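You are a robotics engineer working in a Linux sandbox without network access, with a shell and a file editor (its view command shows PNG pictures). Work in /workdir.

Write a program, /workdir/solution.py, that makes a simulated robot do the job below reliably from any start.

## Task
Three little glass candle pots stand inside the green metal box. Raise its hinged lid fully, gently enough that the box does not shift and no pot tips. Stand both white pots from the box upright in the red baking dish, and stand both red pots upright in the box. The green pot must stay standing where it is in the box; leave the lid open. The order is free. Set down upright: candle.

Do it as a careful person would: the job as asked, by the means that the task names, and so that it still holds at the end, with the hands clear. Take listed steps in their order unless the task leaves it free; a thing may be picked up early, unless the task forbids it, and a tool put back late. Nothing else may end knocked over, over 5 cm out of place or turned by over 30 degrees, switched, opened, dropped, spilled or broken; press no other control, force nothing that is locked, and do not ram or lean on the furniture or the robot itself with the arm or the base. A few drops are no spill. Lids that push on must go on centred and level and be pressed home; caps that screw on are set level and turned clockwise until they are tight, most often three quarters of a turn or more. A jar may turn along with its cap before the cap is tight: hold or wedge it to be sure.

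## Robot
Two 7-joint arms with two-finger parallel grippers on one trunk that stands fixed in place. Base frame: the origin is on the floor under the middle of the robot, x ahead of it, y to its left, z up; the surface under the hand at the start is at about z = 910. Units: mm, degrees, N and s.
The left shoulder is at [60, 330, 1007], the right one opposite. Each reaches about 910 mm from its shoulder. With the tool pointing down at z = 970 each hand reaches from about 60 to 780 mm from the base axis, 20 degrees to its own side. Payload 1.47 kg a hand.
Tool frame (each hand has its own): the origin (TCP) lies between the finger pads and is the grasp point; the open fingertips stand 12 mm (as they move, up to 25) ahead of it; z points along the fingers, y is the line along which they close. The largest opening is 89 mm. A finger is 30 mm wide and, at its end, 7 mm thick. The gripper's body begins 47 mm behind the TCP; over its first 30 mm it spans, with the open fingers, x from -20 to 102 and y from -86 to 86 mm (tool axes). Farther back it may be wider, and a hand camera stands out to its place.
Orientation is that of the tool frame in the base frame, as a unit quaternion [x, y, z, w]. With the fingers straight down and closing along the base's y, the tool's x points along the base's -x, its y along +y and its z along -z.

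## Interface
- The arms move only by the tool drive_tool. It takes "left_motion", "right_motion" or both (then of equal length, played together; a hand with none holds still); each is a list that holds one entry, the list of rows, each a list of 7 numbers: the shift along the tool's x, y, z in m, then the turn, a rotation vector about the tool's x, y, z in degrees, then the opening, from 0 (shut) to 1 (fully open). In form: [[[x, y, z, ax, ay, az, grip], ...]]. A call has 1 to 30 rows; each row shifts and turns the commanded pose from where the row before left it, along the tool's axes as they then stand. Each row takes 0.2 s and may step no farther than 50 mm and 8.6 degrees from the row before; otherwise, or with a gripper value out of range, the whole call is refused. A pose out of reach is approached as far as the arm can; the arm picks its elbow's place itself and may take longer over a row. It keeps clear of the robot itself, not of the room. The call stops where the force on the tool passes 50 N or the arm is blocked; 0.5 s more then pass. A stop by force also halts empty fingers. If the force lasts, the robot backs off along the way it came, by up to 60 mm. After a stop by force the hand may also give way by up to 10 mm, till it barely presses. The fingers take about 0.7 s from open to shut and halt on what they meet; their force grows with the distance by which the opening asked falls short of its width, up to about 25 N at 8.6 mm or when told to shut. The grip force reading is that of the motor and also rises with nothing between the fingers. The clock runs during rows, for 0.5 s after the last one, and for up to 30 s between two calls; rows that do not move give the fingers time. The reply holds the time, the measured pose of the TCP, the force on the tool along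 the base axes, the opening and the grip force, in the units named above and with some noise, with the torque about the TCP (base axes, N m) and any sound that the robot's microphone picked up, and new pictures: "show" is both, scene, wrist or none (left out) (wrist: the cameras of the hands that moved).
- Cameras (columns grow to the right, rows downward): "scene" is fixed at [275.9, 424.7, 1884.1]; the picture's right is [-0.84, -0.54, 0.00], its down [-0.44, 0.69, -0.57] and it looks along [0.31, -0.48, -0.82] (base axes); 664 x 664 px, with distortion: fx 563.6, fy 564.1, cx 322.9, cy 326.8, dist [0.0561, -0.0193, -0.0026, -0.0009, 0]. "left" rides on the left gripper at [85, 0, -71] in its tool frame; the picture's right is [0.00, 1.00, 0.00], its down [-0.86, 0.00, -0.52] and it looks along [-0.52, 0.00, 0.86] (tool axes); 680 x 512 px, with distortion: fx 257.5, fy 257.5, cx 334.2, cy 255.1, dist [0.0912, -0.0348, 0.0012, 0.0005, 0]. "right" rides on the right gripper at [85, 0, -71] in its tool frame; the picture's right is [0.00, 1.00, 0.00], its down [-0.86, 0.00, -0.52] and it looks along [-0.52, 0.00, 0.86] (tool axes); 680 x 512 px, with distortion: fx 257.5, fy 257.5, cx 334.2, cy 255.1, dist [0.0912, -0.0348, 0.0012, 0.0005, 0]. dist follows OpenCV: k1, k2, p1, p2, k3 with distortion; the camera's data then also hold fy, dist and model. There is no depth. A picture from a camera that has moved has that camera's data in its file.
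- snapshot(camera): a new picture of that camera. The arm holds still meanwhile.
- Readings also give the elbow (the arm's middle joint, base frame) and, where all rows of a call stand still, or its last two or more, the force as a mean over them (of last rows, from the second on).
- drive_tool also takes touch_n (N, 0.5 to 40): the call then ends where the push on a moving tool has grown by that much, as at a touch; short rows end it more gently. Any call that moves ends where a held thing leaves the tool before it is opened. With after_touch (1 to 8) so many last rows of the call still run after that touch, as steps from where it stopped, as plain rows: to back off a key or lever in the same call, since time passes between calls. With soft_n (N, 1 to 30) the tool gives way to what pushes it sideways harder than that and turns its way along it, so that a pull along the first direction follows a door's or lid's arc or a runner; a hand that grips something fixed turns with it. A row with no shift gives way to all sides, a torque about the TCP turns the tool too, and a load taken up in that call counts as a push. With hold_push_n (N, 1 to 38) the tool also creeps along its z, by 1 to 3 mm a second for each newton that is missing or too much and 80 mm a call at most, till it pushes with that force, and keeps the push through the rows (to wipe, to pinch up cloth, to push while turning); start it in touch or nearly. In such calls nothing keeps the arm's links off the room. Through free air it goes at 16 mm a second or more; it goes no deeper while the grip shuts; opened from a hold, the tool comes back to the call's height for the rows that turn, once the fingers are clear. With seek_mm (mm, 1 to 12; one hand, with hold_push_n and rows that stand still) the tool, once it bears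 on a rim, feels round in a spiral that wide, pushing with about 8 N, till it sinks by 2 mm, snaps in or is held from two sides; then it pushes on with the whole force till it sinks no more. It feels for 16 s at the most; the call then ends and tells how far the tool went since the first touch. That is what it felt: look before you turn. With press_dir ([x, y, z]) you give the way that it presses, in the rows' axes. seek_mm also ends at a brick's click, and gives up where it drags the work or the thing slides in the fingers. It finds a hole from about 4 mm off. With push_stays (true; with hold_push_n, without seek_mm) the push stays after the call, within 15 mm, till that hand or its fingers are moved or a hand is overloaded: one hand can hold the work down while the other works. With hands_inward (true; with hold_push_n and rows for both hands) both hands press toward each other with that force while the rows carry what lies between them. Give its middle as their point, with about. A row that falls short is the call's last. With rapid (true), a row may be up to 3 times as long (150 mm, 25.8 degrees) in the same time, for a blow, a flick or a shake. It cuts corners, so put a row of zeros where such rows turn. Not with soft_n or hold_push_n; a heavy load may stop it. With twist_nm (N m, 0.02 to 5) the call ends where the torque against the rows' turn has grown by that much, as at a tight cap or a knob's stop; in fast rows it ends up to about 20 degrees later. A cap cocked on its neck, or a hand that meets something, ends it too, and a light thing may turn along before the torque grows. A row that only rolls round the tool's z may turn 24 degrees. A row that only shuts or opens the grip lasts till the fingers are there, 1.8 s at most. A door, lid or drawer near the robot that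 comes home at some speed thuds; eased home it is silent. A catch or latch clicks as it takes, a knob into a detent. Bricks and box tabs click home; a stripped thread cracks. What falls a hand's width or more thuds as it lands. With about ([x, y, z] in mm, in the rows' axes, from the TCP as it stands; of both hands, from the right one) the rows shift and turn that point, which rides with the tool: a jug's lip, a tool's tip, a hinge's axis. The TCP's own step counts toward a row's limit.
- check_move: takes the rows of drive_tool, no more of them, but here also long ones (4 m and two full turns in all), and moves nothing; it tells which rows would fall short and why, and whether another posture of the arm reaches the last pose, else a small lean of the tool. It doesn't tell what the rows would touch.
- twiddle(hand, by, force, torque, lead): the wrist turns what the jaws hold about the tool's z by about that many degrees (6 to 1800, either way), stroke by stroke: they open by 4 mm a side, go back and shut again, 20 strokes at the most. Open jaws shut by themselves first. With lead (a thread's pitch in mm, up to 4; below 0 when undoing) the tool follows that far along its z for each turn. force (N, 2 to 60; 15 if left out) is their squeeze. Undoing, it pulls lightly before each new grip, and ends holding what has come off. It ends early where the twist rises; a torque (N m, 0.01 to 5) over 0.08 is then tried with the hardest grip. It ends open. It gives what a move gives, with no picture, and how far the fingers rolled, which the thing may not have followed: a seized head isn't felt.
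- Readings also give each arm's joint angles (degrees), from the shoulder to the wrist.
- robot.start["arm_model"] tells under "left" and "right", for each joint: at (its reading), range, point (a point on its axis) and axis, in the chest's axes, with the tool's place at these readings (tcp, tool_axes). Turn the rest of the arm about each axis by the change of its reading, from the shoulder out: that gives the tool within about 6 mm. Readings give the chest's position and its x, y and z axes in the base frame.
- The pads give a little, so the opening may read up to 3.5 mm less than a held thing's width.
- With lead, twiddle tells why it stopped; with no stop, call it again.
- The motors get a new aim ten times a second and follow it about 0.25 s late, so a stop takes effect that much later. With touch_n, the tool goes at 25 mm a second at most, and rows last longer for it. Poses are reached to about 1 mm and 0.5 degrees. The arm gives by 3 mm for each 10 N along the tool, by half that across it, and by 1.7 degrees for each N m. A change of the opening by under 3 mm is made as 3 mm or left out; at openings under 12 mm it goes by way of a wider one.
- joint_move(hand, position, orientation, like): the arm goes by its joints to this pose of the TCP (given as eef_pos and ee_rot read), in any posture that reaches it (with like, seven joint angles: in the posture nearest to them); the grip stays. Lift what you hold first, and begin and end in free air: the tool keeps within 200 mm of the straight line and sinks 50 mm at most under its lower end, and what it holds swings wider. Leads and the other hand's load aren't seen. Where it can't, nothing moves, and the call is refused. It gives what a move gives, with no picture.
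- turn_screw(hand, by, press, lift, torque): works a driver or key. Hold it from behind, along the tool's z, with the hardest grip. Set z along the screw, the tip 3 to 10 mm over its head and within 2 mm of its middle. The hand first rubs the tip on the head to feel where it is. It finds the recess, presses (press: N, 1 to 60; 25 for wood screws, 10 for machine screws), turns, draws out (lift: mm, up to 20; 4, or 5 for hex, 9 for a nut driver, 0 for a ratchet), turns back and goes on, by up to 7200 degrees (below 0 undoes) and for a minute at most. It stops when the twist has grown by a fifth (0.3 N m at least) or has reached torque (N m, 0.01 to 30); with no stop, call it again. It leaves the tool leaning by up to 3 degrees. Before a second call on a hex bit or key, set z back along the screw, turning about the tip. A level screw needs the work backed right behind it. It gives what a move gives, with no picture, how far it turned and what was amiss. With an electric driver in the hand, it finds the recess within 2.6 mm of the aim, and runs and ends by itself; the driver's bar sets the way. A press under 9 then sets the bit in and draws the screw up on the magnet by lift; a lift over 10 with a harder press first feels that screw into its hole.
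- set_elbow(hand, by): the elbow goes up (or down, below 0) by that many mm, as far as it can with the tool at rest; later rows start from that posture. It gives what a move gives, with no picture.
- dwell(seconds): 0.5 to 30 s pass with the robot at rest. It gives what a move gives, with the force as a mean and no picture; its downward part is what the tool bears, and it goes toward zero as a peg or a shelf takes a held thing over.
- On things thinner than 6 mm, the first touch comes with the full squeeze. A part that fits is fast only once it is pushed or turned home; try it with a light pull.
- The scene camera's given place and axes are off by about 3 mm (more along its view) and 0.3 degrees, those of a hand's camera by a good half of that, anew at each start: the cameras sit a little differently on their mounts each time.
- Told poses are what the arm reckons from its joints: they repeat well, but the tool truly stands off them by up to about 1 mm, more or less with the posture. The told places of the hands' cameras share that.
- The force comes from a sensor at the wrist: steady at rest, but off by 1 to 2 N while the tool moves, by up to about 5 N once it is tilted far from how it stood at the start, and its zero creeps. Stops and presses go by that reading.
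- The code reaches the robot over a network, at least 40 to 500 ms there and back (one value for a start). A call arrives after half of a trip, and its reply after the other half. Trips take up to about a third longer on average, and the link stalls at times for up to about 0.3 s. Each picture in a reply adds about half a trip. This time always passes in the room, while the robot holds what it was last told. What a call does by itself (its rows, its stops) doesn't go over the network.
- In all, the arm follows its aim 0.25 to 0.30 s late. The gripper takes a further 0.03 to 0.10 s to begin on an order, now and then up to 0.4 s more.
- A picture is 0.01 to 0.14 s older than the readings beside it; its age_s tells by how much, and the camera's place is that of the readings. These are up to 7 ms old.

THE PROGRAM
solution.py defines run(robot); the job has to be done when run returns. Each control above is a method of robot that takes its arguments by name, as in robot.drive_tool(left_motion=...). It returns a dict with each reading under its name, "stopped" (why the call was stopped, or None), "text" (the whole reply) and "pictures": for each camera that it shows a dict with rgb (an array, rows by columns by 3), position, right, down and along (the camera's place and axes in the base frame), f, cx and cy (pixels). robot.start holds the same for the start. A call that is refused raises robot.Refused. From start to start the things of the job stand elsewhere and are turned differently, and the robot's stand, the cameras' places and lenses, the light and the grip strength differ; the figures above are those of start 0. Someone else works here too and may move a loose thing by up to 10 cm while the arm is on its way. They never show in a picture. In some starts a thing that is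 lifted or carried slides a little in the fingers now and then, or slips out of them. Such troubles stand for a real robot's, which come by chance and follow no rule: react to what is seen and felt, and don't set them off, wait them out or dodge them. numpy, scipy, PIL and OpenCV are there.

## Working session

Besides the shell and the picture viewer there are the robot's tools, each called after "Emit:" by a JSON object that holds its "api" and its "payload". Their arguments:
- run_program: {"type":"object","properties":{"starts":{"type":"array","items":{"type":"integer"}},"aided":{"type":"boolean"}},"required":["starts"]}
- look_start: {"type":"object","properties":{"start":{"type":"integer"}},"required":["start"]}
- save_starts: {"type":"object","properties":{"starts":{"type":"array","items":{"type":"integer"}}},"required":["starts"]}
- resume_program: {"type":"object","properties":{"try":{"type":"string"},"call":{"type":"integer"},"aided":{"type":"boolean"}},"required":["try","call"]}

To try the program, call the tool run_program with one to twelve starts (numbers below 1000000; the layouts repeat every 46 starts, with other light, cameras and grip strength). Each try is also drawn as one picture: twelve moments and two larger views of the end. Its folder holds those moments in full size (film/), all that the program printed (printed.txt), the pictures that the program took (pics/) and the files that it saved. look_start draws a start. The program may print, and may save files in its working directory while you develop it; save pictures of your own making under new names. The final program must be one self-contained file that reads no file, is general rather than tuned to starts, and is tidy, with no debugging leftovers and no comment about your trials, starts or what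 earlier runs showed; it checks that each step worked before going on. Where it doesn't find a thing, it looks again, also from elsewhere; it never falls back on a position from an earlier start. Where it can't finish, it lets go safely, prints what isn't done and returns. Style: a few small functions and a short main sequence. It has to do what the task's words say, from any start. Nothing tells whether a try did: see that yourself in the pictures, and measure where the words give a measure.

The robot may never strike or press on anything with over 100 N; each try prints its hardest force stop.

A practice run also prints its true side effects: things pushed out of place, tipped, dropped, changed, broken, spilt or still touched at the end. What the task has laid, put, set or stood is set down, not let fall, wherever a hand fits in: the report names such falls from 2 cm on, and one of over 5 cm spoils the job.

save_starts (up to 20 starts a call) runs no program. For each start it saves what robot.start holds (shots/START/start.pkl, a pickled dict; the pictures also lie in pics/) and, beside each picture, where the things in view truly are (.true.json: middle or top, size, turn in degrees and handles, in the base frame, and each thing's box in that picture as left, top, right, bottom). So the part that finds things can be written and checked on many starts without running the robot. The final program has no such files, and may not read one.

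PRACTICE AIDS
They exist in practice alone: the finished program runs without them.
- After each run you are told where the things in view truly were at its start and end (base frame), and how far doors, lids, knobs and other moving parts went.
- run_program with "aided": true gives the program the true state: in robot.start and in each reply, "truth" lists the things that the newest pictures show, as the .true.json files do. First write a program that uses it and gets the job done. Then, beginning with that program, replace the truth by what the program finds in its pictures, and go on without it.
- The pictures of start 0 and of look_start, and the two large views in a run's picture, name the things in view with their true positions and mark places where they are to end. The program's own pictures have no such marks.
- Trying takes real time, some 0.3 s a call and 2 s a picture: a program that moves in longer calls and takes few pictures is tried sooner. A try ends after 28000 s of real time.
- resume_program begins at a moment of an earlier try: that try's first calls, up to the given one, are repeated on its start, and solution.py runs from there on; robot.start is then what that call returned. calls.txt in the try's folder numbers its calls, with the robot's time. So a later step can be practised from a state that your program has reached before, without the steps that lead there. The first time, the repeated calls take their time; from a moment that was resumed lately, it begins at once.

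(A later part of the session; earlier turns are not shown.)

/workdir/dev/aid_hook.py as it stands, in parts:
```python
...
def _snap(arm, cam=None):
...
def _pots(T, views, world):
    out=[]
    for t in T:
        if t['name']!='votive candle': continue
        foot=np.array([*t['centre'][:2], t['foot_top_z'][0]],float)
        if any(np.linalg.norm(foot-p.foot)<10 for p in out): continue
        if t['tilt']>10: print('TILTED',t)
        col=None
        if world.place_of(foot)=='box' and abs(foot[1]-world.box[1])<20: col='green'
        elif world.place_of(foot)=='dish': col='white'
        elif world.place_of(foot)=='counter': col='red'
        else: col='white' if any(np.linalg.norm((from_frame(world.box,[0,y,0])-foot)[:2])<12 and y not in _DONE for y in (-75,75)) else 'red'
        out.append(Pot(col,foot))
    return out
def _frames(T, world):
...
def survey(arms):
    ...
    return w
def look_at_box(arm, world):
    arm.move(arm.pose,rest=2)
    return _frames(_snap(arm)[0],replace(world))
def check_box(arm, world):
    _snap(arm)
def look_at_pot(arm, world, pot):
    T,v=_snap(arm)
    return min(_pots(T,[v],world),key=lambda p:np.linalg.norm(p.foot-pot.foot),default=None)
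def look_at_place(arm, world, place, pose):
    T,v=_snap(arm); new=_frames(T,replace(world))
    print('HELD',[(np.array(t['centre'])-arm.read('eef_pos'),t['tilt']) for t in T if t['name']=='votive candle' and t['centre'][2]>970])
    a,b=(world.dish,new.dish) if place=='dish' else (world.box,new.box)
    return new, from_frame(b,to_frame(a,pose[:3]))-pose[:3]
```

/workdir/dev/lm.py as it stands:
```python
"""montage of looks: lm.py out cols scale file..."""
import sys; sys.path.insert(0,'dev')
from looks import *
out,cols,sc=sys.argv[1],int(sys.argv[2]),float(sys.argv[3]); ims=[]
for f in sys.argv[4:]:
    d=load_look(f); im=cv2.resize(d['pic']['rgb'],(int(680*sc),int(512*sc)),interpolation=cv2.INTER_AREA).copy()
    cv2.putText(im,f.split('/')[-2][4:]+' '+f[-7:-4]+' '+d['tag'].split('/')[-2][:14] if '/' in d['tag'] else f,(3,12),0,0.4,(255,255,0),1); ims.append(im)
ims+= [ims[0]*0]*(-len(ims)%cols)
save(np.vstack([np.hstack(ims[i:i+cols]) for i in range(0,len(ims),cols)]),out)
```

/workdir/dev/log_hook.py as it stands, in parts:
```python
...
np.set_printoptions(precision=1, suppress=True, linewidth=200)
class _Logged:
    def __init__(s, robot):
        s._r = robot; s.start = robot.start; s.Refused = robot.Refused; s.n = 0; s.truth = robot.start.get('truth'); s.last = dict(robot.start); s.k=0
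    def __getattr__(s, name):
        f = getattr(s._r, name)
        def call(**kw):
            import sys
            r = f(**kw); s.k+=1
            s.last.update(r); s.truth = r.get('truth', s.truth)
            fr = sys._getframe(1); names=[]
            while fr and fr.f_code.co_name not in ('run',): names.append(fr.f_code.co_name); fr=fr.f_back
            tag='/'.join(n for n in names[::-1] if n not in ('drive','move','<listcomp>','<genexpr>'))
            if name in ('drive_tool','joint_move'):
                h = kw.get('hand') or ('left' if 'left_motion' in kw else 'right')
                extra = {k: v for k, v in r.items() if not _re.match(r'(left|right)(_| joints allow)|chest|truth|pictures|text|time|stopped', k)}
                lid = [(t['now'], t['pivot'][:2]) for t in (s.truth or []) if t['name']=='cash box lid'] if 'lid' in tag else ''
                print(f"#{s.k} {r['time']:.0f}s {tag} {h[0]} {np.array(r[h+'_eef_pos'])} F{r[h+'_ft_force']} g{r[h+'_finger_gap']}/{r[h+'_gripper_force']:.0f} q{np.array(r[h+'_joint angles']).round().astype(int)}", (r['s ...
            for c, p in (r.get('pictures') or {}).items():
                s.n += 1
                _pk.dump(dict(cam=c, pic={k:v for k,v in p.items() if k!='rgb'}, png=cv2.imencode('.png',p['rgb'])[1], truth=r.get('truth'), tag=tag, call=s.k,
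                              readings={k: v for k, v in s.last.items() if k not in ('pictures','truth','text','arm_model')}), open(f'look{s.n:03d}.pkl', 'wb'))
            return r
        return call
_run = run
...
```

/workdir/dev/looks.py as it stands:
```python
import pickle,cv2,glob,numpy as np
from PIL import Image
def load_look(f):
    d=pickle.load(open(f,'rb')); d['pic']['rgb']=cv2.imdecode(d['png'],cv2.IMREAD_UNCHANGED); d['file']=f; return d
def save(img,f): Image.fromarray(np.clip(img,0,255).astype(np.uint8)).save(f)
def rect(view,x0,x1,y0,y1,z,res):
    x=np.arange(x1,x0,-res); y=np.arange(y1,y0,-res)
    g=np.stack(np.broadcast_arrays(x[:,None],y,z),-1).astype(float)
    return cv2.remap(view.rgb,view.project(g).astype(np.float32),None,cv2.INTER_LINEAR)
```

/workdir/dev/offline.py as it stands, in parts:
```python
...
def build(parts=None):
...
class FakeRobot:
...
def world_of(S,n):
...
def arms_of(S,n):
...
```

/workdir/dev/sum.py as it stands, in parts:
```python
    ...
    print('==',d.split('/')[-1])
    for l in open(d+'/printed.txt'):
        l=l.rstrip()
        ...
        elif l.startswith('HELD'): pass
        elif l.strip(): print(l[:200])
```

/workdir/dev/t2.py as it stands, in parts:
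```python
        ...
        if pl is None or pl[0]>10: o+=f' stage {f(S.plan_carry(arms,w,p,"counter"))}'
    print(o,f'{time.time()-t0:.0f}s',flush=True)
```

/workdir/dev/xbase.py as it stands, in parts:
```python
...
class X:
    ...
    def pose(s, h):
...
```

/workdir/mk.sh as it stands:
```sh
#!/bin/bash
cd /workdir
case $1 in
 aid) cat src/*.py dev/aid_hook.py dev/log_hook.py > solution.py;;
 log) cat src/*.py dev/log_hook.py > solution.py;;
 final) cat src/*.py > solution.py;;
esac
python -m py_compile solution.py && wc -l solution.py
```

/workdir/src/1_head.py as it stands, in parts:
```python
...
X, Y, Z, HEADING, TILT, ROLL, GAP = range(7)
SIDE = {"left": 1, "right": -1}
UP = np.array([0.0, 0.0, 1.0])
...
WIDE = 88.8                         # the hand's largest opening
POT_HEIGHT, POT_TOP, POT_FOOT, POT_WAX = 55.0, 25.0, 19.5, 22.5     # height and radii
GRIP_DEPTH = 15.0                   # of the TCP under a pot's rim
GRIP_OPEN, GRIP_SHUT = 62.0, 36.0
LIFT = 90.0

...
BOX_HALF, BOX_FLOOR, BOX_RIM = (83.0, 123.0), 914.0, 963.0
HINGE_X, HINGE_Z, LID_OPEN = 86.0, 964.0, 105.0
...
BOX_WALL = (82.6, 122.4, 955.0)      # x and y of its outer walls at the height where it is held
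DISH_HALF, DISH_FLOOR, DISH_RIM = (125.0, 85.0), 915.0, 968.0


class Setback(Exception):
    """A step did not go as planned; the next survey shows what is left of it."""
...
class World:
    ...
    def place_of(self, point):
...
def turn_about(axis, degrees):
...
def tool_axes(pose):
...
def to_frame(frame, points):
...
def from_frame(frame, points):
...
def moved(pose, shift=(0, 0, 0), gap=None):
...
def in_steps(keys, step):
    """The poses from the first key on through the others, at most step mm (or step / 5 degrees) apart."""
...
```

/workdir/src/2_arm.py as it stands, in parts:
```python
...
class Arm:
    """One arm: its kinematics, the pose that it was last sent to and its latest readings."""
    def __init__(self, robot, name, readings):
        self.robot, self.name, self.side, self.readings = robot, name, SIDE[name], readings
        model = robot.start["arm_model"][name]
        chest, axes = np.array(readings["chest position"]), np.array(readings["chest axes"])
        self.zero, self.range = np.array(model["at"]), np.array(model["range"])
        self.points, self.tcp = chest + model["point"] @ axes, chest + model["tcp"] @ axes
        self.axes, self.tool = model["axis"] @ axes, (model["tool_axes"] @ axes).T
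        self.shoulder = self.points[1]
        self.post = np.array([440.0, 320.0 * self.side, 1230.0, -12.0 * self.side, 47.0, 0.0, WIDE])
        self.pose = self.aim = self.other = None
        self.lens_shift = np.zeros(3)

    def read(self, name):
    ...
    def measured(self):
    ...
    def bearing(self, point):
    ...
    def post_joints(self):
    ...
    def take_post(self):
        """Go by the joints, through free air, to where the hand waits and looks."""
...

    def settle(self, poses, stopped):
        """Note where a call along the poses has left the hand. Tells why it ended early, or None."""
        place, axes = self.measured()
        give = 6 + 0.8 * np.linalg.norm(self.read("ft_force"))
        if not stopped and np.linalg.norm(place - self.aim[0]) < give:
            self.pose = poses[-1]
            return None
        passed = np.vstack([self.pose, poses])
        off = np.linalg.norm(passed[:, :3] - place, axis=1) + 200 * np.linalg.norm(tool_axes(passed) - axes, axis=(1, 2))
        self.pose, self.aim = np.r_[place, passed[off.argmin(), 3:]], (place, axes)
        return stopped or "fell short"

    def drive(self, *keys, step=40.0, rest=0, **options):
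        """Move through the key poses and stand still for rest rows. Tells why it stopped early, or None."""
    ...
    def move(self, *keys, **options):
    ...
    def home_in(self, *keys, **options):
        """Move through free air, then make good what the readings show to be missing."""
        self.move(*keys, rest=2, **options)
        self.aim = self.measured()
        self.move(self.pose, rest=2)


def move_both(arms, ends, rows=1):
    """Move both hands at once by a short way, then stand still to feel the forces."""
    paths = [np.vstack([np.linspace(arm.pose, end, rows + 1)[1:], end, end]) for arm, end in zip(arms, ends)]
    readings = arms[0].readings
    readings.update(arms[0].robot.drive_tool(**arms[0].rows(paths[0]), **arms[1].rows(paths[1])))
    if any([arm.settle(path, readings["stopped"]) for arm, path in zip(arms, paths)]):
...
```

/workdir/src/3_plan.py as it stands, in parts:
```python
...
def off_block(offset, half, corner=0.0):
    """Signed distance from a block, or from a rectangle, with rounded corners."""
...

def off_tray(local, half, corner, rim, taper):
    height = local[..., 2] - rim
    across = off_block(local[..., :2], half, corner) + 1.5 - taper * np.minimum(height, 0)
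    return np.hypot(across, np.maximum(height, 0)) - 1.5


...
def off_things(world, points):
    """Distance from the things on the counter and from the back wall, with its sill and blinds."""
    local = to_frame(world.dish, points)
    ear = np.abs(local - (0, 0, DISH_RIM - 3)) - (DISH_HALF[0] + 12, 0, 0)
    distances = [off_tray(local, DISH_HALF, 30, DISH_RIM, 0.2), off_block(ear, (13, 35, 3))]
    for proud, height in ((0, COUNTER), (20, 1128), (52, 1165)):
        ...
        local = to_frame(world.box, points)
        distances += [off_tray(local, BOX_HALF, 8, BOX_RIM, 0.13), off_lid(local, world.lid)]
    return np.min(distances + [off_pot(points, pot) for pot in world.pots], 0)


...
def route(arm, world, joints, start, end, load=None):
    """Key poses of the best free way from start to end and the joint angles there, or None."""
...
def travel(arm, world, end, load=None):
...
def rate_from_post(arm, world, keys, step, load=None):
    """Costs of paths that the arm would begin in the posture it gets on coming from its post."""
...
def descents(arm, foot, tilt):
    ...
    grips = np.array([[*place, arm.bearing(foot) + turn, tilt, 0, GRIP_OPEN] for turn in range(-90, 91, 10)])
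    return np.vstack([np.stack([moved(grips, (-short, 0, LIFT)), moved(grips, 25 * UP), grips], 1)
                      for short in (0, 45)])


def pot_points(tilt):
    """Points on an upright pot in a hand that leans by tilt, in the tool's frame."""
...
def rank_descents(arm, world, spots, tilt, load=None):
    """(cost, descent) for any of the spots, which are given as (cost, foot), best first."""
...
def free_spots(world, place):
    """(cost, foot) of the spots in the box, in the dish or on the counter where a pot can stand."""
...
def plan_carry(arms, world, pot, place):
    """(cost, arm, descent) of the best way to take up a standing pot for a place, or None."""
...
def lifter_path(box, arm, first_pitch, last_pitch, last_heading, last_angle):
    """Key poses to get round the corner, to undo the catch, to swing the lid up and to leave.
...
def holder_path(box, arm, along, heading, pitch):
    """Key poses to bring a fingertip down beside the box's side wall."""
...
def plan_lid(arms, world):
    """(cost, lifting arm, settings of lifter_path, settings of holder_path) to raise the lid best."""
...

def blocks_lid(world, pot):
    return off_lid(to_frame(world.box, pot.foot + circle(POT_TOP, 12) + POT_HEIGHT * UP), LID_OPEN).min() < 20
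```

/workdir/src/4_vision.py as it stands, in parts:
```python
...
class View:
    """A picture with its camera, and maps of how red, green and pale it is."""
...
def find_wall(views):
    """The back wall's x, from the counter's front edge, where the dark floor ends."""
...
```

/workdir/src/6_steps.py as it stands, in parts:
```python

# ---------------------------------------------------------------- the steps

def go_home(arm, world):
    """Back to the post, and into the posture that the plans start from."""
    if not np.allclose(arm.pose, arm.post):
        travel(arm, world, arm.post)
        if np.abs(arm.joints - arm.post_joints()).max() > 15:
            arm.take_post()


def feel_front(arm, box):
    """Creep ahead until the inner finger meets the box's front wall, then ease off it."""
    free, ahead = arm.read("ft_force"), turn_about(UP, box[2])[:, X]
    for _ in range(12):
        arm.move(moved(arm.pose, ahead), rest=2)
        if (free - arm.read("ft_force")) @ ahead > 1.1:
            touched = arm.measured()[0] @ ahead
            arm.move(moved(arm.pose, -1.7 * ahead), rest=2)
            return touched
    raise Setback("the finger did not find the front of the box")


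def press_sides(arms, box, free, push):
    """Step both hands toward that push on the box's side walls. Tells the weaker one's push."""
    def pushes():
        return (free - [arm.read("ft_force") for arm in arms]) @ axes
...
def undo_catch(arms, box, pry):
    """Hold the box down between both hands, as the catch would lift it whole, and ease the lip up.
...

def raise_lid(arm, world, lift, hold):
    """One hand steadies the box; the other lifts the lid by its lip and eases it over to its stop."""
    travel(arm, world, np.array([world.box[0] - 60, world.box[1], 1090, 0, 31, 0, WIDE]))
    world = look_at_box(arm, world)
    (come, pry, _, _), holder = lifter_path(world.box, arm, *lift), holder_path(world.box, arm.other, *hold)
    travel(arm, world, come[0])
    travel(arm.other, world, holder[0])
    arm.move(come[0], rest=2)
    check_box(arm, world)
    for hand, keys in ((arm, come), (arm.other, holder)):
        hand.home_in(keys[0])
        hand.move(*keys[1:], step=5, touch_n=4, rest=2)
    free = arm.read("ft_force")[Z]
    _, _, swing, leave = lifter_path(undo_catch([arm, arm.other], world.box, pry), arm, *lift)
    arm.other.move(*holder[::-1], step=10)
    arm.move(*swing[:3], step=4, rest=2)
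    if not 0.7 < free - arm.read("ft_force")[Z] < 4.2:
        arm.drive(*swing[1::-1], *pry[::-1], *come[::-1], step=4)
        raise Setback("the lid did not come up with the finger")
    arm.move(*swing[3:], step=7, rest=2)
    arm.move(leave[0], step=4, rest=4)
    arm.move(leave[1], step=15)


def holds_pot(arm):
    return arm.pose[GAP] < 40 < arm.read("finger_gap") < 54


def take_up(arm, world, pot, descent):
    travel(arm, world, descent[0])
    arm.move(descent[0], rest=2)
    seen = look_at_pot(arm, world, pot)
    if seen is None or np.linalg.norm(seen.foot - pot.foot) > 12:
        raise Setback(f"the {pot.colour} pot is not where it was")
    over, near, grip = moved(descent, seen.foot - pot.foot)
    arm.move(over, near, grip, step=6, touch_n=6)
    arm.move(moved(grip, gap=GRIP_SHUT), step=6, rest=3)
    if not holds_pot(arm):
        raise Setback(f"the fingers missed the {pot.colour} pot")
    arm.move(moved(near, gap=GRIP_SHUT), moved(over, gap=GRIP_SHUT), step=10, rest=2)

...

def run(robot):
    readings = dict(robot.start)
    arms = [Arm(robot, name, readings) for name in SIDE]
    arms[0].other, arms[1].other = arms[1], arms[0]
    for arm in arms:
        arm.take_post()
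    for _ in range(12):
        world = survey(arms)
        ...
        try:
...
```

View /tmp/m.png

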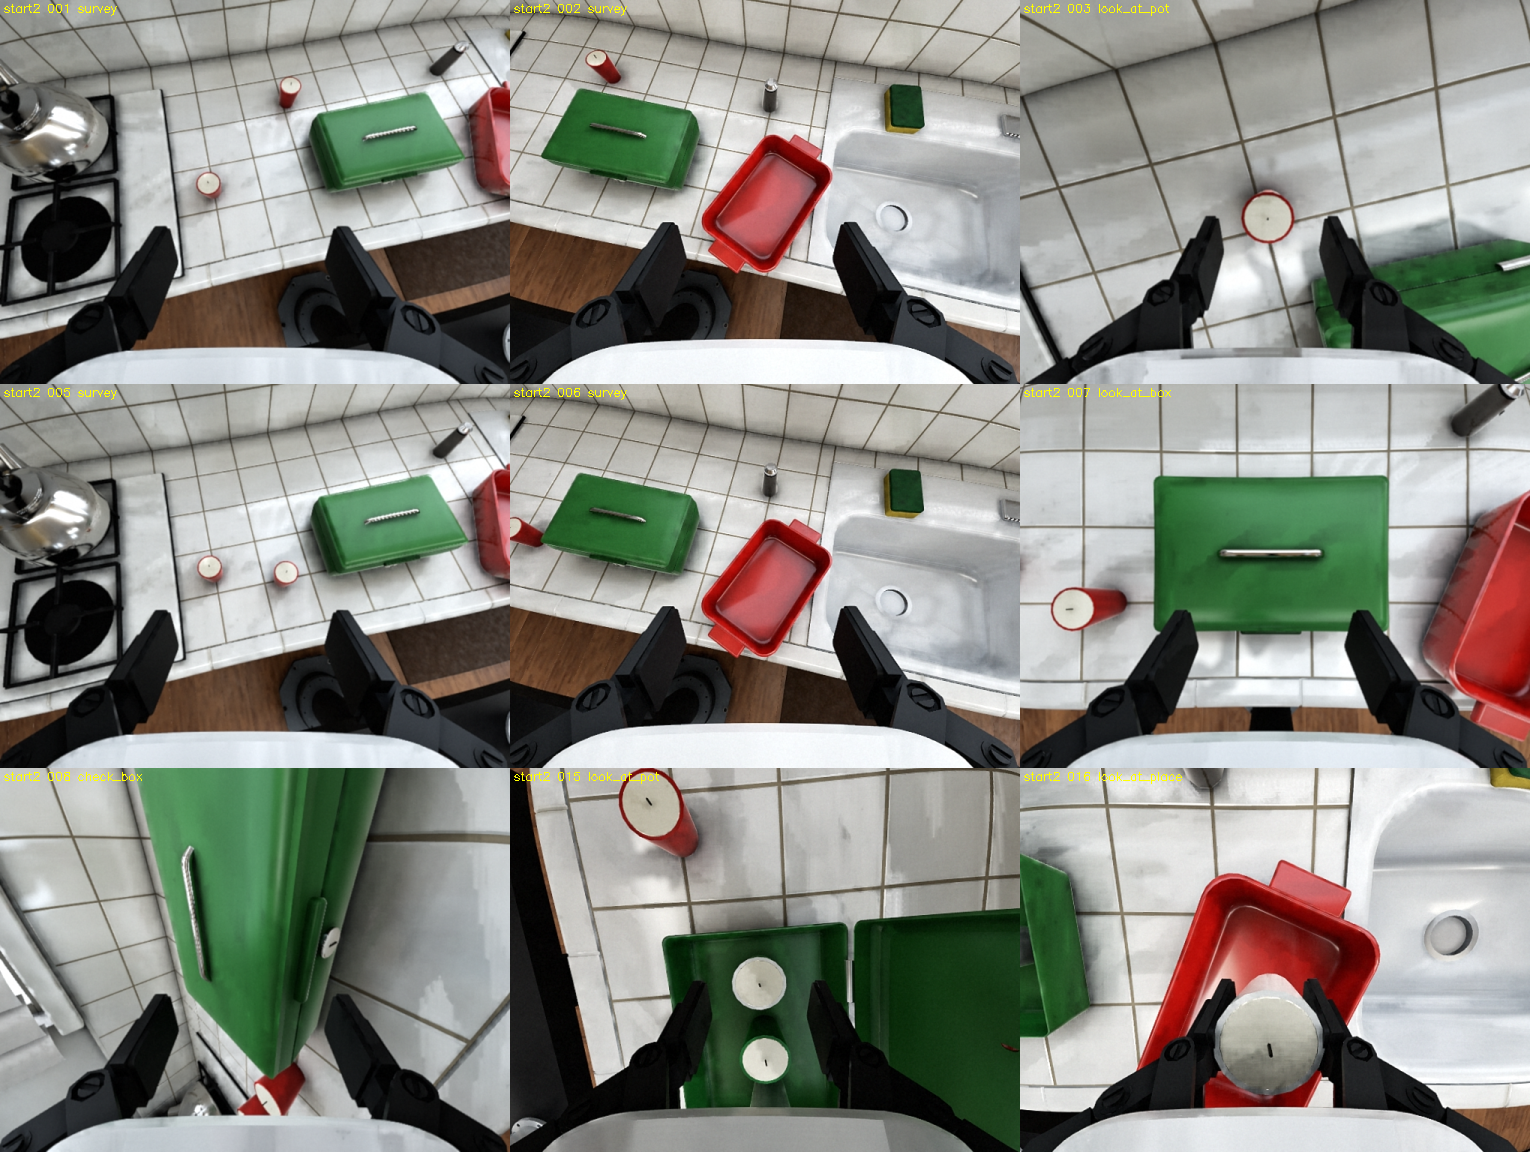

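```bash
cd /workdir && export OMP_NUM_THREADS=1; python dev/lm.py /tmp/m.png 2 1 runs/024_start5/look00{2,3}.pkl runs/024_start18/look00{1,2}.pkl
```

```text
(no output)
```

View /tmp/m.png

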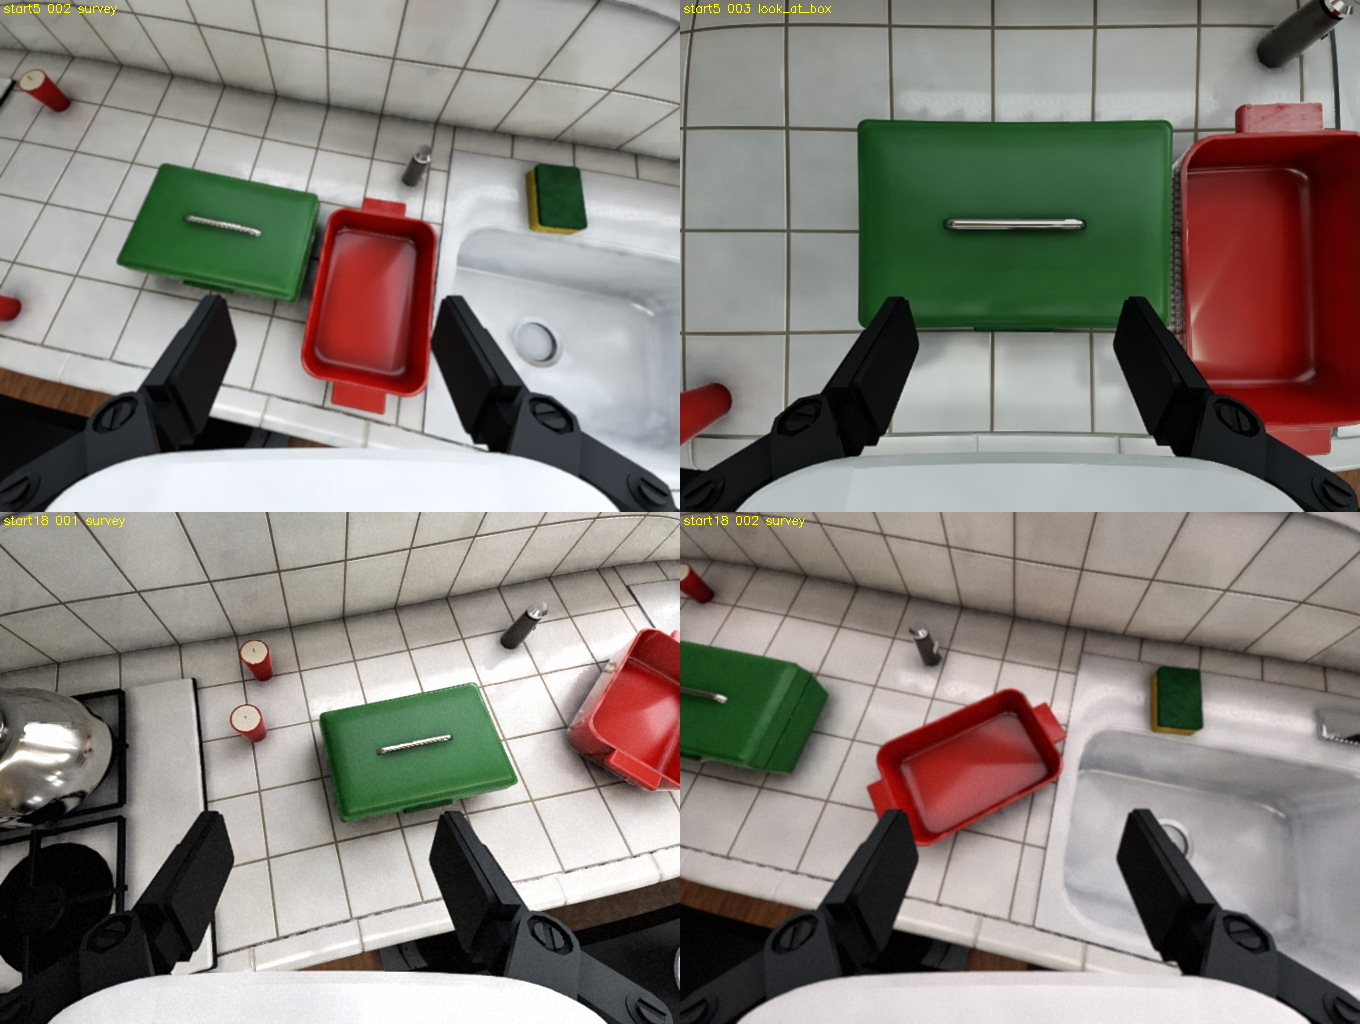

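```bash
cd /workdir && python - <<'E'
import re
def sub(f,a,b,n=1):
    s=open(f).read(); assert a in s,(f,a); open(f,'w').write(s.replace(a,b,n))
sub('src/1_head.py','GRIP_DEPTH = 15.0 ','GRIP_DEPTH = 20.0 ')
sub('src/1_head.py','GRIP_OPEN, GRIP_SHUT = 62.0, 36.0\nLIFT = 90.0','GRIP_OPEN, GRIP_SHUT = 64.0, 36.0\nNEAR, LIFT = 50.0, 95.0             # heights over the grip: fingertips clear of the pot, pot clear of the rims')
sub('src/2_arm.py','[440.0, 320.0 * self.side, 1230.0, -12.0 * self.side, 47.0, 0.0, WIDE]','[440.0, 380.0 * self.side, 1220.0, -18.0 * self.side, 47.0, 0.0, WIDE]')
sub('src/2_arm.py','''        passed = np.vstack([self.pose, poses])
        off = np.linalg.norm(passed[:, :3] - place, axis=1) + 200 * np.linalg.norm(tool_axes(passed) - axes, axis=(1, 2))
        self.pose, self.aim = np.r_[place, passed[off.argmin(), 3:]], (place, axes)
        return stopped or "fell short"
''','''        passed = np.vstack([self.pose, poses])
        self.pose, self.aim = np.r_[place, passed[self.nearest(passed), 3:]], (place, axes)
        return stopped or "fell short"
''')
sub('src/2_arm.py','''    def settle(self''','''    def nearest(self, poses):
        place, axes = self.measured()
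        return np.argmin(np.linalg.norm(poses[:, :3] - place, axis=1)
                         + 200 * np.linalg.norm(tool_axes(poses) - axes, axis=(1, 2)))

    def settle(self''')
sub('src/2_arm.py','''        self.move(self.pose, rest=2)

''','''        self.move(self.pose, rest=2)

    def back_out(self, keys, step=10.0):
        """Go back along a way in, from wherever on it the hand stands."""
        poses = in_steps([keys[0], *keys], step)
        self.drive(*poses[max(self.nearest(poses) - 1, 0)::-1], rest=2)

''')
sub('src/3_plan.py','''def off_tray(local, half, corner, rim, taper):
    height = local[..., 2] - rim
    across = off_block(local[..., :2], half, corner) + 1.5 - taper * np.minimum(height, 0)
    return np.hypot(across, np.maximum(height, 0)) - 1.5
''','''def off_tray(local, half, corner, rim, taper, wall):
    height = local[..., 2] - rim
    across = off_block(local[..., :2], half, corner) + wall / 2 - taper * np.minimum(height, 0)
    return np.hypot(np.maximum(np.abs(across) - wall / 2, 0), np.maximum(height, 0))
''')
sub('src/3_plan.py','off_tray(local, DISH_HALF, 30, DISH_RIM, 0.2)','off_tray(local, DISH_HALF, 30, DISH_RIM, 0.2, 12)')
sub('src/3_plan.py','off_tray(local, BOX_HALF, 8, BOX_RIM, 0.13)','off_tray(local, BOX_HALF, 8, BOX_RIM, 0.13, 6)')
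sub('src/3_plan.py','moved(grips, 25 * UP)','moved(grips, NEAR * UP)')
sub('src/3_plan.py','''def blocks_lid(''','''def plan_shove(arms, world):
    """(arm, key poses) to draw the dish a little away from the box with a shut hand in it, or None."""
    walls = from_frame(world.dish, np.vstack([np.diag(DISH_HALF), -np.diag(DISH_HALF)]) @ np.eye(2, 3))
    middle, away = from_frame(world.dish, (0, 0, 0)), to_frame(world.box, np.r_[world.dish[:2], 0])
    away = turn_about(UP, world.box[2])[:, Y] * np.sign(away[Y])
    wall = max(walls, key=lambda wall: (wall - middle) @ away / np.linalg.norm(wall - middle))
    outward = (wall - middle) / np.linalg.norm(wall - middle)
    for arm in sorted(arms, key=lambda arm: -arm.side * wall[Y]):
        inside = np.r_[wall - 50 * outward + DISH_RIM * UP, arm.bearing(wall), 22, 0, 0]
        keys = [moved(inside, LIFT * UP), inside]
        if np.isfinite(rate_from_post(arm, world, keys, 20)):
            return arm, keys + [moved(inside, (50 - 12 + SHOVE) * outward)]
    return None


def blocks_lid(''')
sub('src/1_head.py','DISH_HALF, DISH_FLOOR, DISH_RIM = (125.0, 85.0), 915.0, 968.0\n','DISH_HALF, DISH_FLOOR, DISH_RIM = (125.0, 85.0), 915.0, 968.0\nSHOVE = 18.0                        # how far the dish may be drawn aside to make room for a finger\n')
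E
cat > dev/t4.py <<'E'
import sys; sys.path.insert(0,'dev')
from offline import *
from dataclasses import replace
S=build(); np.set_printoptions(precision=0,suppress=True,linewidth=200)
for n in map(int,sys.argv[1:]):
    try: w=world_of(S,n)
    except IndexError: print(n,'no dish'); continue
    t0=time.time(); arms=arms_of(S,n)
    o=f'{n} box {w.box} wall {w.wall} '
    for ww in (w,replace(w,pots=[])):
        p=S.plan_lid(arms,ww); o+=' | '+('NONE' if p is None else f'{p[1].name[0]} c{p[0]:.1f} {np.round(p[2])} {p[3]}')
    print(o,f'{time.time()-t0:.0f}s',flush=True)
E
python - <<'E'
import sys; sys.path.insert(0,'dev')
from offline import *
# true wall per start from the start pictures, for offline planning only
S=build()
W=[]
for n in range(40):
    st=FakeRobot(n).start
    W.append(S.find_wall([S.View(st['pictures'][c]) for c in ('left','right')]))
print(W)
E
```

```text
[np.float64(906.0), np.float64(872.0), np.float64(950.0), np.float64(860.0), np.float64(946.0), np.float64(860.0), np.float64(864.0), np.float64(860.0), np.float64(950.0), np.float64(912.0), np.float64(946.0), np.float64(950.0), np.float64(906.0), np.float64(848.0), np.float64(950.0), np.float64(842.0), np.float64(946.0), np.float64(900.0), np.float64(860.0), np.float64(830.0), np.float64(950.0), np.float64(908.0), np.float64(906.0), np.float64(910.0), np.float64(904.0), np.float64(906.0), np.float64(902.0), np.float64(860.0), np.float64(904.0), np.float64(862.0), np.float64(858.0), np.float64(894.0), np.float64(904.0), np.float64(830.0), np.float64(874.0), np.float64(950.0), np.float64(840.0), np.float64(902.0), np.float64(914.0), np.float64(862.0)]
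```

```bash
cd /workdir && python - <<'E'
s=open('src/6_steps.py').read()
a=s.index('def feel_front'); b=s.index('def raise_lid')
mid=s[a:b]
new='''

# ---------------------------------------------------------------- the steps

def go_home(arm, world):
    """Back to the post, and into the posture that the plans start from."""
    if np.allclose(arm.pose, arm.post):
        return
    way = route(arm, world, arm.joints, arm.pose, arm.post)
    if way is None or arm.drive(*way[0], rest=2):
        arm.drive(moved(arm.pose, (-30, 0, 70)), step=10, touch_n=10)
    if not np.allclose(arm.pose, arm.post) or np.abs(arm.joints - arm.post_joints()).max() > 15:
        arm.take_post()


def shove_dish(arm, world, keys):
    travel(arm, world, keys[0])
    try:
        arm.move(keys[1], step=6, touch_n=6, rest=2)
        arm.move(keys[2], step=3, touch_n=25)
    finally:
        arm.back_out(keys)


'''+mid+'''def raise_lid(arm, world, lift, hold):
    """One hand steadies the box; the other lifts the lid by its lip and eases it over to its stop."""
    travel(arm, world, np.array([world.box[X] - 85, world.box[Y], 1090, 0, 31, 0, WIDE]))
    look_at_box(arm, world)
    (come, pry, swing, _), holder = lifter_path(world.box, arm, *lift), holder_path(world.box, arm.other, *hold)
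    travel(arm, world, come[0])
    travel(arm.other, world, holder[0])
    try:
        for hand, keys in ((arm, come), (arm.other, holder)):
            hand.home_in(keys[0])
            check_box(hand, world)
            hand.move(*keys[1:], step=5, touch_n=4, rest=2)
        free = arm.read("ft_force")[Z]
        come, pry, swing, leave = lifter_path(undo_catch([arm, arm.other], world.box, pry), arm, *lift)
        arm.other.back_out(holder)
        arm.move(*swing[:3], step=4, rest=2)
        if not 0.7 < free - arm.read("ft_force")[Z] < 4.2:
            raise Setback("the lid did not come up with the finger")
        arm.move(*swing[3:], step=7, rest=2)
    except Setback:
        arm.other.back_out(holder)
        arm.back_out(come + pry + swing, step=5)
        raise
    world.lid = LID_OPEN
    arm.move(leave[0], step=4, rest=4)
    arm.move(leave[1], step=15)


def holds_pot(arm):
    return arm.pose[GAP] < 40 < arm.read("finger_gap") < 54


def take_up(arm, world, pot, descent):
    """Come down on a pot, looking at it from each pose on the way, grip it and lift it."""
    travel(arm, world, descent[0])
    try:
        for stage in range(3):
            arm.move(descent[stage], step=6, touch_n=5, rest=2)
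            shift = look_at_pot(arm, pot, descent[stage]) - pot.foot
            if np.linalg.norm(shift) > (12, 12, 6)[stage]:
                raise Setback(f"the {pot.colour} pot is not where it was")
            descent, pot.foot, arm.aim = moved(descent, shift), pot.foot + shift, arm.measured()
            arm.move(descent[stage], rest=1)
        arm.move(moved(arm.pose, gap=GRIP_SHUT), step=6, rest=3)
        if not holds_pot(arm):
            raise Setback(f"the fingers missed the {pot.colour} pot")
    except Setback:
        arm.drive(moved(arm.pose, gap=GRIP_OPEN), step=6, rest=2)
        arm.back_out(descent)
        raise
    world.pots.remove(pot)
    arm.move(*moved(descent[1::-1], gap=GRIP_SHUT), step=10, rest=2)


def set_down(arm, world, place):
    """Carry the held pot over a free spot, lower it until it stands, and let go."""
    tilt = arm.pose[TILT]
    load = pot_points(tilt)
    puts = rank_descents(arm, world, free_spots(world, place), tilt, load)
    ways = (moved(way, gap=GRIP_SHUT) for _, way in puts[:10])
    way = next((way for way in ways if route(arm, world, arm.joints, arm.pose, way[0], load)), None)
    if way is None:
        raise Setback(f"no free spot for the pot in the {place}")
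    travel(arm, world, way[0], load)
    try:
        for stage in range(2):
            arm.move(way[stage], step=6, touch_n=5, rest=2)
            if not holds_pot(arm):
                raise Setback("the pot slipped out of the fingers")
            shift = look_at_place(arm, world, place, way[2])
            if np.linalg.norm(shift) > 10:
                raise Setback(f"the {place} is not where it was")
            way = moved(way, shift)
        arm.drive(moved(way[2], -6 * UP), step=2, touch_n=3)
        look_at_place(arm, world, place, way[2])
        arm.move(moved(arm.pose, gap=GRIP_OPEN), step=6, rest=2)
    finally:
        arm.back_out(moved(way, gap=arm.pose[GAP]))


def carry(arm, world, pot, descent, place):
    origin = world.place_of(pot.foot)
    take_up(arm, world, pot, descent)
    for place in (place, place, place, origin, "counter"):
        try:
            return set_down(arm, world, place)
        except Setback as setback:
            if not holds_pot(arm):
                raise
            print(setback)


GOAL = {"white": "dish", "red": "box"}


def due(world):
    return [pot for pot in world.pots
            if pot.colour in GOAL and not (pot.upright and world.place_of(pot.foot) == GOAL[pot.colour])]


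def next_step(arms, world):
    """The function and the arguments of the step to take now."""
    pots = sorted(due(world), key=lambda pot: (pot.colour != "white", -pot.foot[X]))
    if world.lid < LID_OPEN:
        unhindered = plan_lid(arms, replace(world, pots=[]))[0]
        for pot in pots:
            if (blocks_lid(world, pot) or plan_lid(arms, replace(world, pots=[pot]))[0] > unhindered + 4
                    or not plan_carry(arms, replace(world, lid=LID_OPEN), pot, "box")):
                aside = plan_carry(arms, world, pot, "counter")
                if aside:
                    return carry, (aside[1], world, pot, aside[2], "counter")
        cost, arm, lift, hold = plan_lid(arms, world)
        if np.isinf(cost):
            shove = plan_shove(arms, world)
            if shove:
                return shove_dish, (shove[0], world, shove[1])
            raise Setback("no way to raise the lid")
        return raise_lid, (arm, world, lift, hold)
    for pot in pots:
        for place in (GOAL[pot.colour], "counter"):
            plan = plan_carry(arms, world, pot, place)
            if plan:
                return carry, (plan[1], world, pot, plan[2], place)
    raise Setback("no way to move the pots that are left")


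def run(robot):
    readings = dict(robot.start)
    arms = [Arm(robot, name, readings) for name in SIDE]
    arms[0].other, arms[1].other = arms[1], arms[0]
    for arm in arms:
        arm.take_post()
    for _ in range(12):
        world = survey(arms)
        if world.lid == LID_OPEN and not due(world):
            return
        try:
            step, arguments = next_step(arms, world)
        except Setback as setback:
            print(setback)
            return
        try:
            step(*arguments)
        except Setback as setback:
            print(setback)
        for arm in (arguments[0].other, arguments[0]):
            go_home(arm, world)
'''
open('src/6_steps.py','w').write(new)

s=open('dev/aid_hook.py').read()
s=s[:s.index('def look_at_box')]+'''def look_at_box(arm, world):
    arm.move(arm.pose,rest=2)
    _frames(_snap(arm)[0],world)
def check_box(arm, world):
    old=world.box; _frames(_snap(arm)[0],world)
    if np.abs(old-world.box).max()>4: raise Setback('box moved')
def look_at_pot(arm, pot, pose):
    T,v=_snap(arm)
    F=[np.array([*t['centre'][:2], t['foot_top_z'][0]],float) for t in T if t['name']=='votive candle']
    return min(F+[np.zeros(3)],key=lambda f:np.linalg.norm(f-pot.foot))
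def look_at_place(arm, world, place, pose):
    T,v=_snap(arm); a=world.dish if place=='dish' else world.box; _frames(T,world); b=world.dish if place=='dish' else world.box
    print('HELD',[(np.array(t['centre'])-arm.read('eef_pos'),t['tilt']) for t in T if t['name']=='votive candle' and np.linalg.norm(np.array(t['centre'])-arm.read('eef_pos'))<55])
    return from_frame(b,to_frame(a,pose[:3]))-pose[:3]
'''
s=s.replace("if t['tilt']>10: print('TILTED',t)","if t['tilt']>10: print('TILTED',t); raise SystemExit")
open('dev/aid_hook.py','w').write(s)

s=open('dev/log_hook.py').read()
s=s.replace("class _Logged:","""import builtins as _bi
_LOG=open('log.txt','w')
def print(*a):
    _bi.print(*a,file=_LOG,flush=True)
class _Logged:""")
s=s[:s.index('def run(robot)')]+'''def run(robot):
    try: _run(_Logged(robot))
    except SystemExit: pass
    except Exception:
        import traceback; print(traceback.format_exc()); _bi.print('CRASH')
    print('END')
'''
open('dev/log_hook.py','w').write(s)
s=open('dev/sum.py').read().replace("'/printed.txt'","'/log.txt'").replace("l[:230]","re.sub(r'q\\[.*?\\]|: the force on the tool.*?mu','',l)[:170]").replace('print(l[:200])','print(l[:130])')
open('dev/sum.py','w').write(s)
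E
./mk.sh aid
```

```text
895 solution.py
```

Emit:
{"api": "run_program", "payload": {"starts": [5,18,20,14], "aided": true}}

```text
start 5: the program ran to its end; ended at 1399 s after 527 calls; force stops 0; side effects: cash box was pushed out of place; picture: runs/025_start5/film.png
truly, at the start (base frame, mm): cash box lid middle [548.0, -133.0, 986.0], turned to -0.0 degrees (shut 0.0, open 105.0); dish top [506.0, -363.0, 915.0], turned 2.0 degrees; votive candle middle [751.0, 289.0, 937.0], turned 45.0 degrees; votive candle middle [373.0, 181.0, 937.0], turned -119.0 degrees; baking dish middle [506.0, -363.0, 939.0], turned 2.0 degrees; cash box middle [550.0, -133.0, 936.0], turned -90.0 degrees
truly, at the end (base frame, mm): cash box lid middle [684.0, -172.0, 1055.0], turned to 78.1 degrees (shut 0.0, open 105.0); votive candle middle [602.0, -67.0, 941.0], turned -24.0 degrees; dish top [508.0, -390.0, 915.0], turned 2.0 degrees; votive candle middle [572.0, -205.0, 941.0], turned -24.0 degrees; votive candle middle [751.0, 289.0, 937.0], turned 45.0 degrees; cash box top [602.0, -136.0, 914.0], turned -114.0 degrees; votive candle middle [373.0, 181.0, 937.0], turned -119.0 degrees; votive candle middle [602.0, -136.0, 941.0], turned -24.0 degrees; baking dish middle [508.0, -390.0, 939.0], turned 2.0 degrees; kettle lid middle [657.0, 615.0, 1061.0], turned -160.0 degrees; stove kettle middle [670.0, 620.0, 1038.0], turned -160.0 degrees; pepper shaker middle [740.0, -403.0, 948.0], turned 0.0 degrees; cash box middle [602.0, -136.0, 936.0], turned -114.0 degrees
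truly, parts that move: cash box lid turns from 0 (shut) to 105 (open) degrees: -0 at the start, -0 to 78.1 on the way, 78.1 at the end; blind vane six turns from 0 (shut) to 70 (open) degrees: 0 at the start, 0 to 0 on the way, 0 at the end; blind vane five turns from 0 (shut) to 70 (open) degrees: 0 at the start, 0 to 0 on the way, 0 at the end; blind vane seven turns from 0 (shut) to 70 (open) degrees: 0 at the start, 0 to 0 on the way, 0 at the end; blind vane four turns from 0 (shut) to 70 (open) degrees: 0 at the start, 0 to 0 on the way, 0 at the end

start 18: the program ran to its end; ended at 496 s after 202 calls; force stops 0; side effects: none; picture: runs/025_start18/film.png
truly, at the start (base frame, mm): cash box lid middle [548.0, 178.0, 986.0], turned to -0.0 degrees (shut 0.0, open 105.0); dish top [544.0, -229.0, 915.0], turned -50.0 degrees; votive candle middle [777.0, 384.0, 937.0], turned -120.0 degrees; votive candle middle [658.0, 414.0, 937.0], turned -116.0 degrees; baking dish middle [544.0, -229.0, 939.0], turned -50.0 degrees; cash box middle [550.0, 178.0, 936.0], turned -90.0 degrees
truly, at the end (base frame, mm): cash box lid middle [687.0, 183.0, 1044.0], turned to 105.0 degrees (shut 0.0, open 105.0); votive candle middle [514.0, -194.0, 942.0], turned 29.0 degrees; dish top [544.0, -229.0, 915.0], turned -50.0 degrees; votive candle middle [574.0, -263.0, 942.0], turned -94.0 degrees; votive candle middle [569.0, 272.0, 941.0], turned 179.0 degrees; votive candle middle [549.0, 129.0, 941.0], turned 144.0 degrees; votive candle middle [558.0, 202.0, 941.0], turned -8.0 degrees; baking dish middle [544.0, -229.0, 939.0], turned -50.0 degrees; cash box middle [558.0, 202.0, 936.0], turned -98.0 degrees; kettle lid middle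 [657.0, 715.0, 1061.0], turned -160.0 degrees; sponge middle [735.0, -540.0, 925.0]
truly, parts that move: cash box lid turns from 0 (shut) to 105 (open) degrees: -0 at the start, -0 to 105 on the way, 105 at the end; pull-out bread board slides from 0 (shut) to 300 (open) mm: 0 at the start, 0 to 0 on the way, 0 at the end; utensil drawer slides from 0 (shut) to 390 (open) mm: 0 at the start, 0 to 0 on the way, 0 at the end; blind vane four turns from 0 (shut) to 70 (open) degrees: 0 at the start, 0 to 0 on the way, 0 at the end; blind vane three turns from 0 (shut) to 70 (open) degrees: 0 at the start, 0 to 0 on the way, 0 at the end; blind vane five turns from 0 (shut) to 70 (open) degrees: 0 at the start, 0 to 0 on the way, 0 at the end; blind vane two turns from 0 (shut) to 70 (open) degrees: 0 at the start, 0 to 0 on the way, 0 at the end

start 20: the program ran to its end; ended at 1129 s after 398 calls; force stops 0; side effects: cash box was pushed out of place; dish was pushed out of place; picture: runs/025_start20/film.png
truly, at the start (base frame, mm): cash box lid middle [700.0, 50.0, 986.0], turned to -0.0 degrees (shut 0.0, open 105.0); dish top [510.0, -86.0, 915.0], turned 86.0 degrees; votive candle middle [703.0, 267.0, 937.0], turned 56.0 degrees; votive candle middle [757.0, 433.0, 937.0], turned -99.0 degrees; baking dish middle [510.0, -86.0, 939.0], turned 86.0 degrees
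truly, at the end (base frame, mm): cash box lid middle [873.0, 42.0, 1044.0], turned to 105.0 degrees (shut 0.0, open 105.0); votive candle middle [505.0, -233.0, 942.0], turned 31.0 degrees; votive candle middle [779.0, -76.0, 941.0], turned 21.0 degrees; votive candle middle [703.0, 267.0, 937.0], turned 56.0 degrees; cash box top [752.0, -5.0, 914.0], turned -69.0 degrees; votive candle middle [757.0, 433.0, 937.0], turned -99.0 degrees; votive candle middle [752.0, -5.0, 941.0], turned 21.0 degrees; baking dish middle [505.0, -185.0, 939.0], turned 87.0 degrees
truly, parts that move: cash box lid turns from 0 (shut) to 105 (open) degrees: -0 at the start, -0 to 105 on the way, 105 at the end; utensil drawer slides from 0 (shut) to 390 (open) mm: 0 at the start, 0 to 0 on the way, 0 at the end; blind vane four turns from 0 (shut) to 70 (open) degrees: 0 at the start, 0 to 0 on the way, 0 at the end; blind vane five turns from 0 (shut) to 70 (open) degrees: 0 at the start, 0 to 0 on the way, 0 at the end; blind vane three turns from 0 (shut) to 70 (open) degrees: 0 at the start, 0 to 0 on the way, 0 at the end; blind vane six turns from 0 (shut) to 70 (open) degrees: 0 at the start, 0 to 0 on the way, 0 at the end; blind vane two turns from 0 (shut) to 70 (open) degrees: 0 at the start, 0 to 0 on the way, 0 at the end; blind vane seven turns from 0 (shut) to 70 (open) degrees: 0 at the start, 0 to 0 on the way, 0 at the end

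start 14: the program ran to its end; ended at 436 s after 207 calls; force stops 0; side effects: votive tipped; votive was dropped, not set down; votive candle was let fall 5 cm into its place; picture: runs/025_start14/film.png
truly, at the start (base frame, mm): cash box lid middle [746.0, 50.0, 986.0], turned to -0.0 degrees (shut 0.0, open 105.0); dish top [696.0, -270.0, 915.0], turned -157.0 degrees; votive candle middle [809.0, 392.0, 937.0], turned -105.0 degrees; votive candle middle [602.0, 125.0, 937.0], turned -70.0 degrees
truly, at the end (base frame, mm): cash box lid middle [880.0, 51.0, 1044.0], turned to 105.0 degrees (shut 0.0, open 105.0); votive candle middle [749.0, 124.0, 941.0], turned 1.0 degrees; dish top [696.0, -270.0, 915.0], turned -157.0 degrees; votive candle middle [703.0, -1.0, 941.0], turned 0.0 degrees; votive candle middle [772.0, 396.0, 932.0], turned -169.0 degrees; cash box top [750.0, 49.0, 914.0], turned -89.0 degrees; votive candle middle [687.0, 274.0, 937.0], turned -54.0 degrees; votive candle middle [750.0, 49.0, 941.0], turned 1.0 degrees; baking dish middle [696.0, -270.0, 939.0], turned -157.0 degrees
truly, parts that move: cash box lid turns from 0 (shut) to 105 (open) degrees: -0 at the start, -0 to 105 on the way, 105 at the end; pull-out bread board slides from 0 (shut) to 300 (open) mm: 0 at the start, 0 to 0 on the way, 0 at the end; utensil drawer slides from 0 (shut) to 390 (open) mm: 0 at the start, 0 to 0 on the way, 0 at the end; blind vane four turns from 0 (shut) to 70 (open) degrees: 0 at the start, 0 to 0 on the way, 0 at the end; blind vane five turns from 0 (shut) to 70 (open) degrees: 0 at the start, 0 to 0 on the way, 0 at the end; blind vane three turns from 0 (shut) to 70 (open) degrees: 0 at the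 start, 0 to 0 on the way, 0 at the end; blind vane six turns from 0 (shut) to 70 (open) degrees: 0 at the start, 0 to 0 on the way, 0 at the end; blind vane two turns from 0 (shut) to 70 (open) degrees: 0 at the start, 0 to 0 on the way, 0 at the end
```

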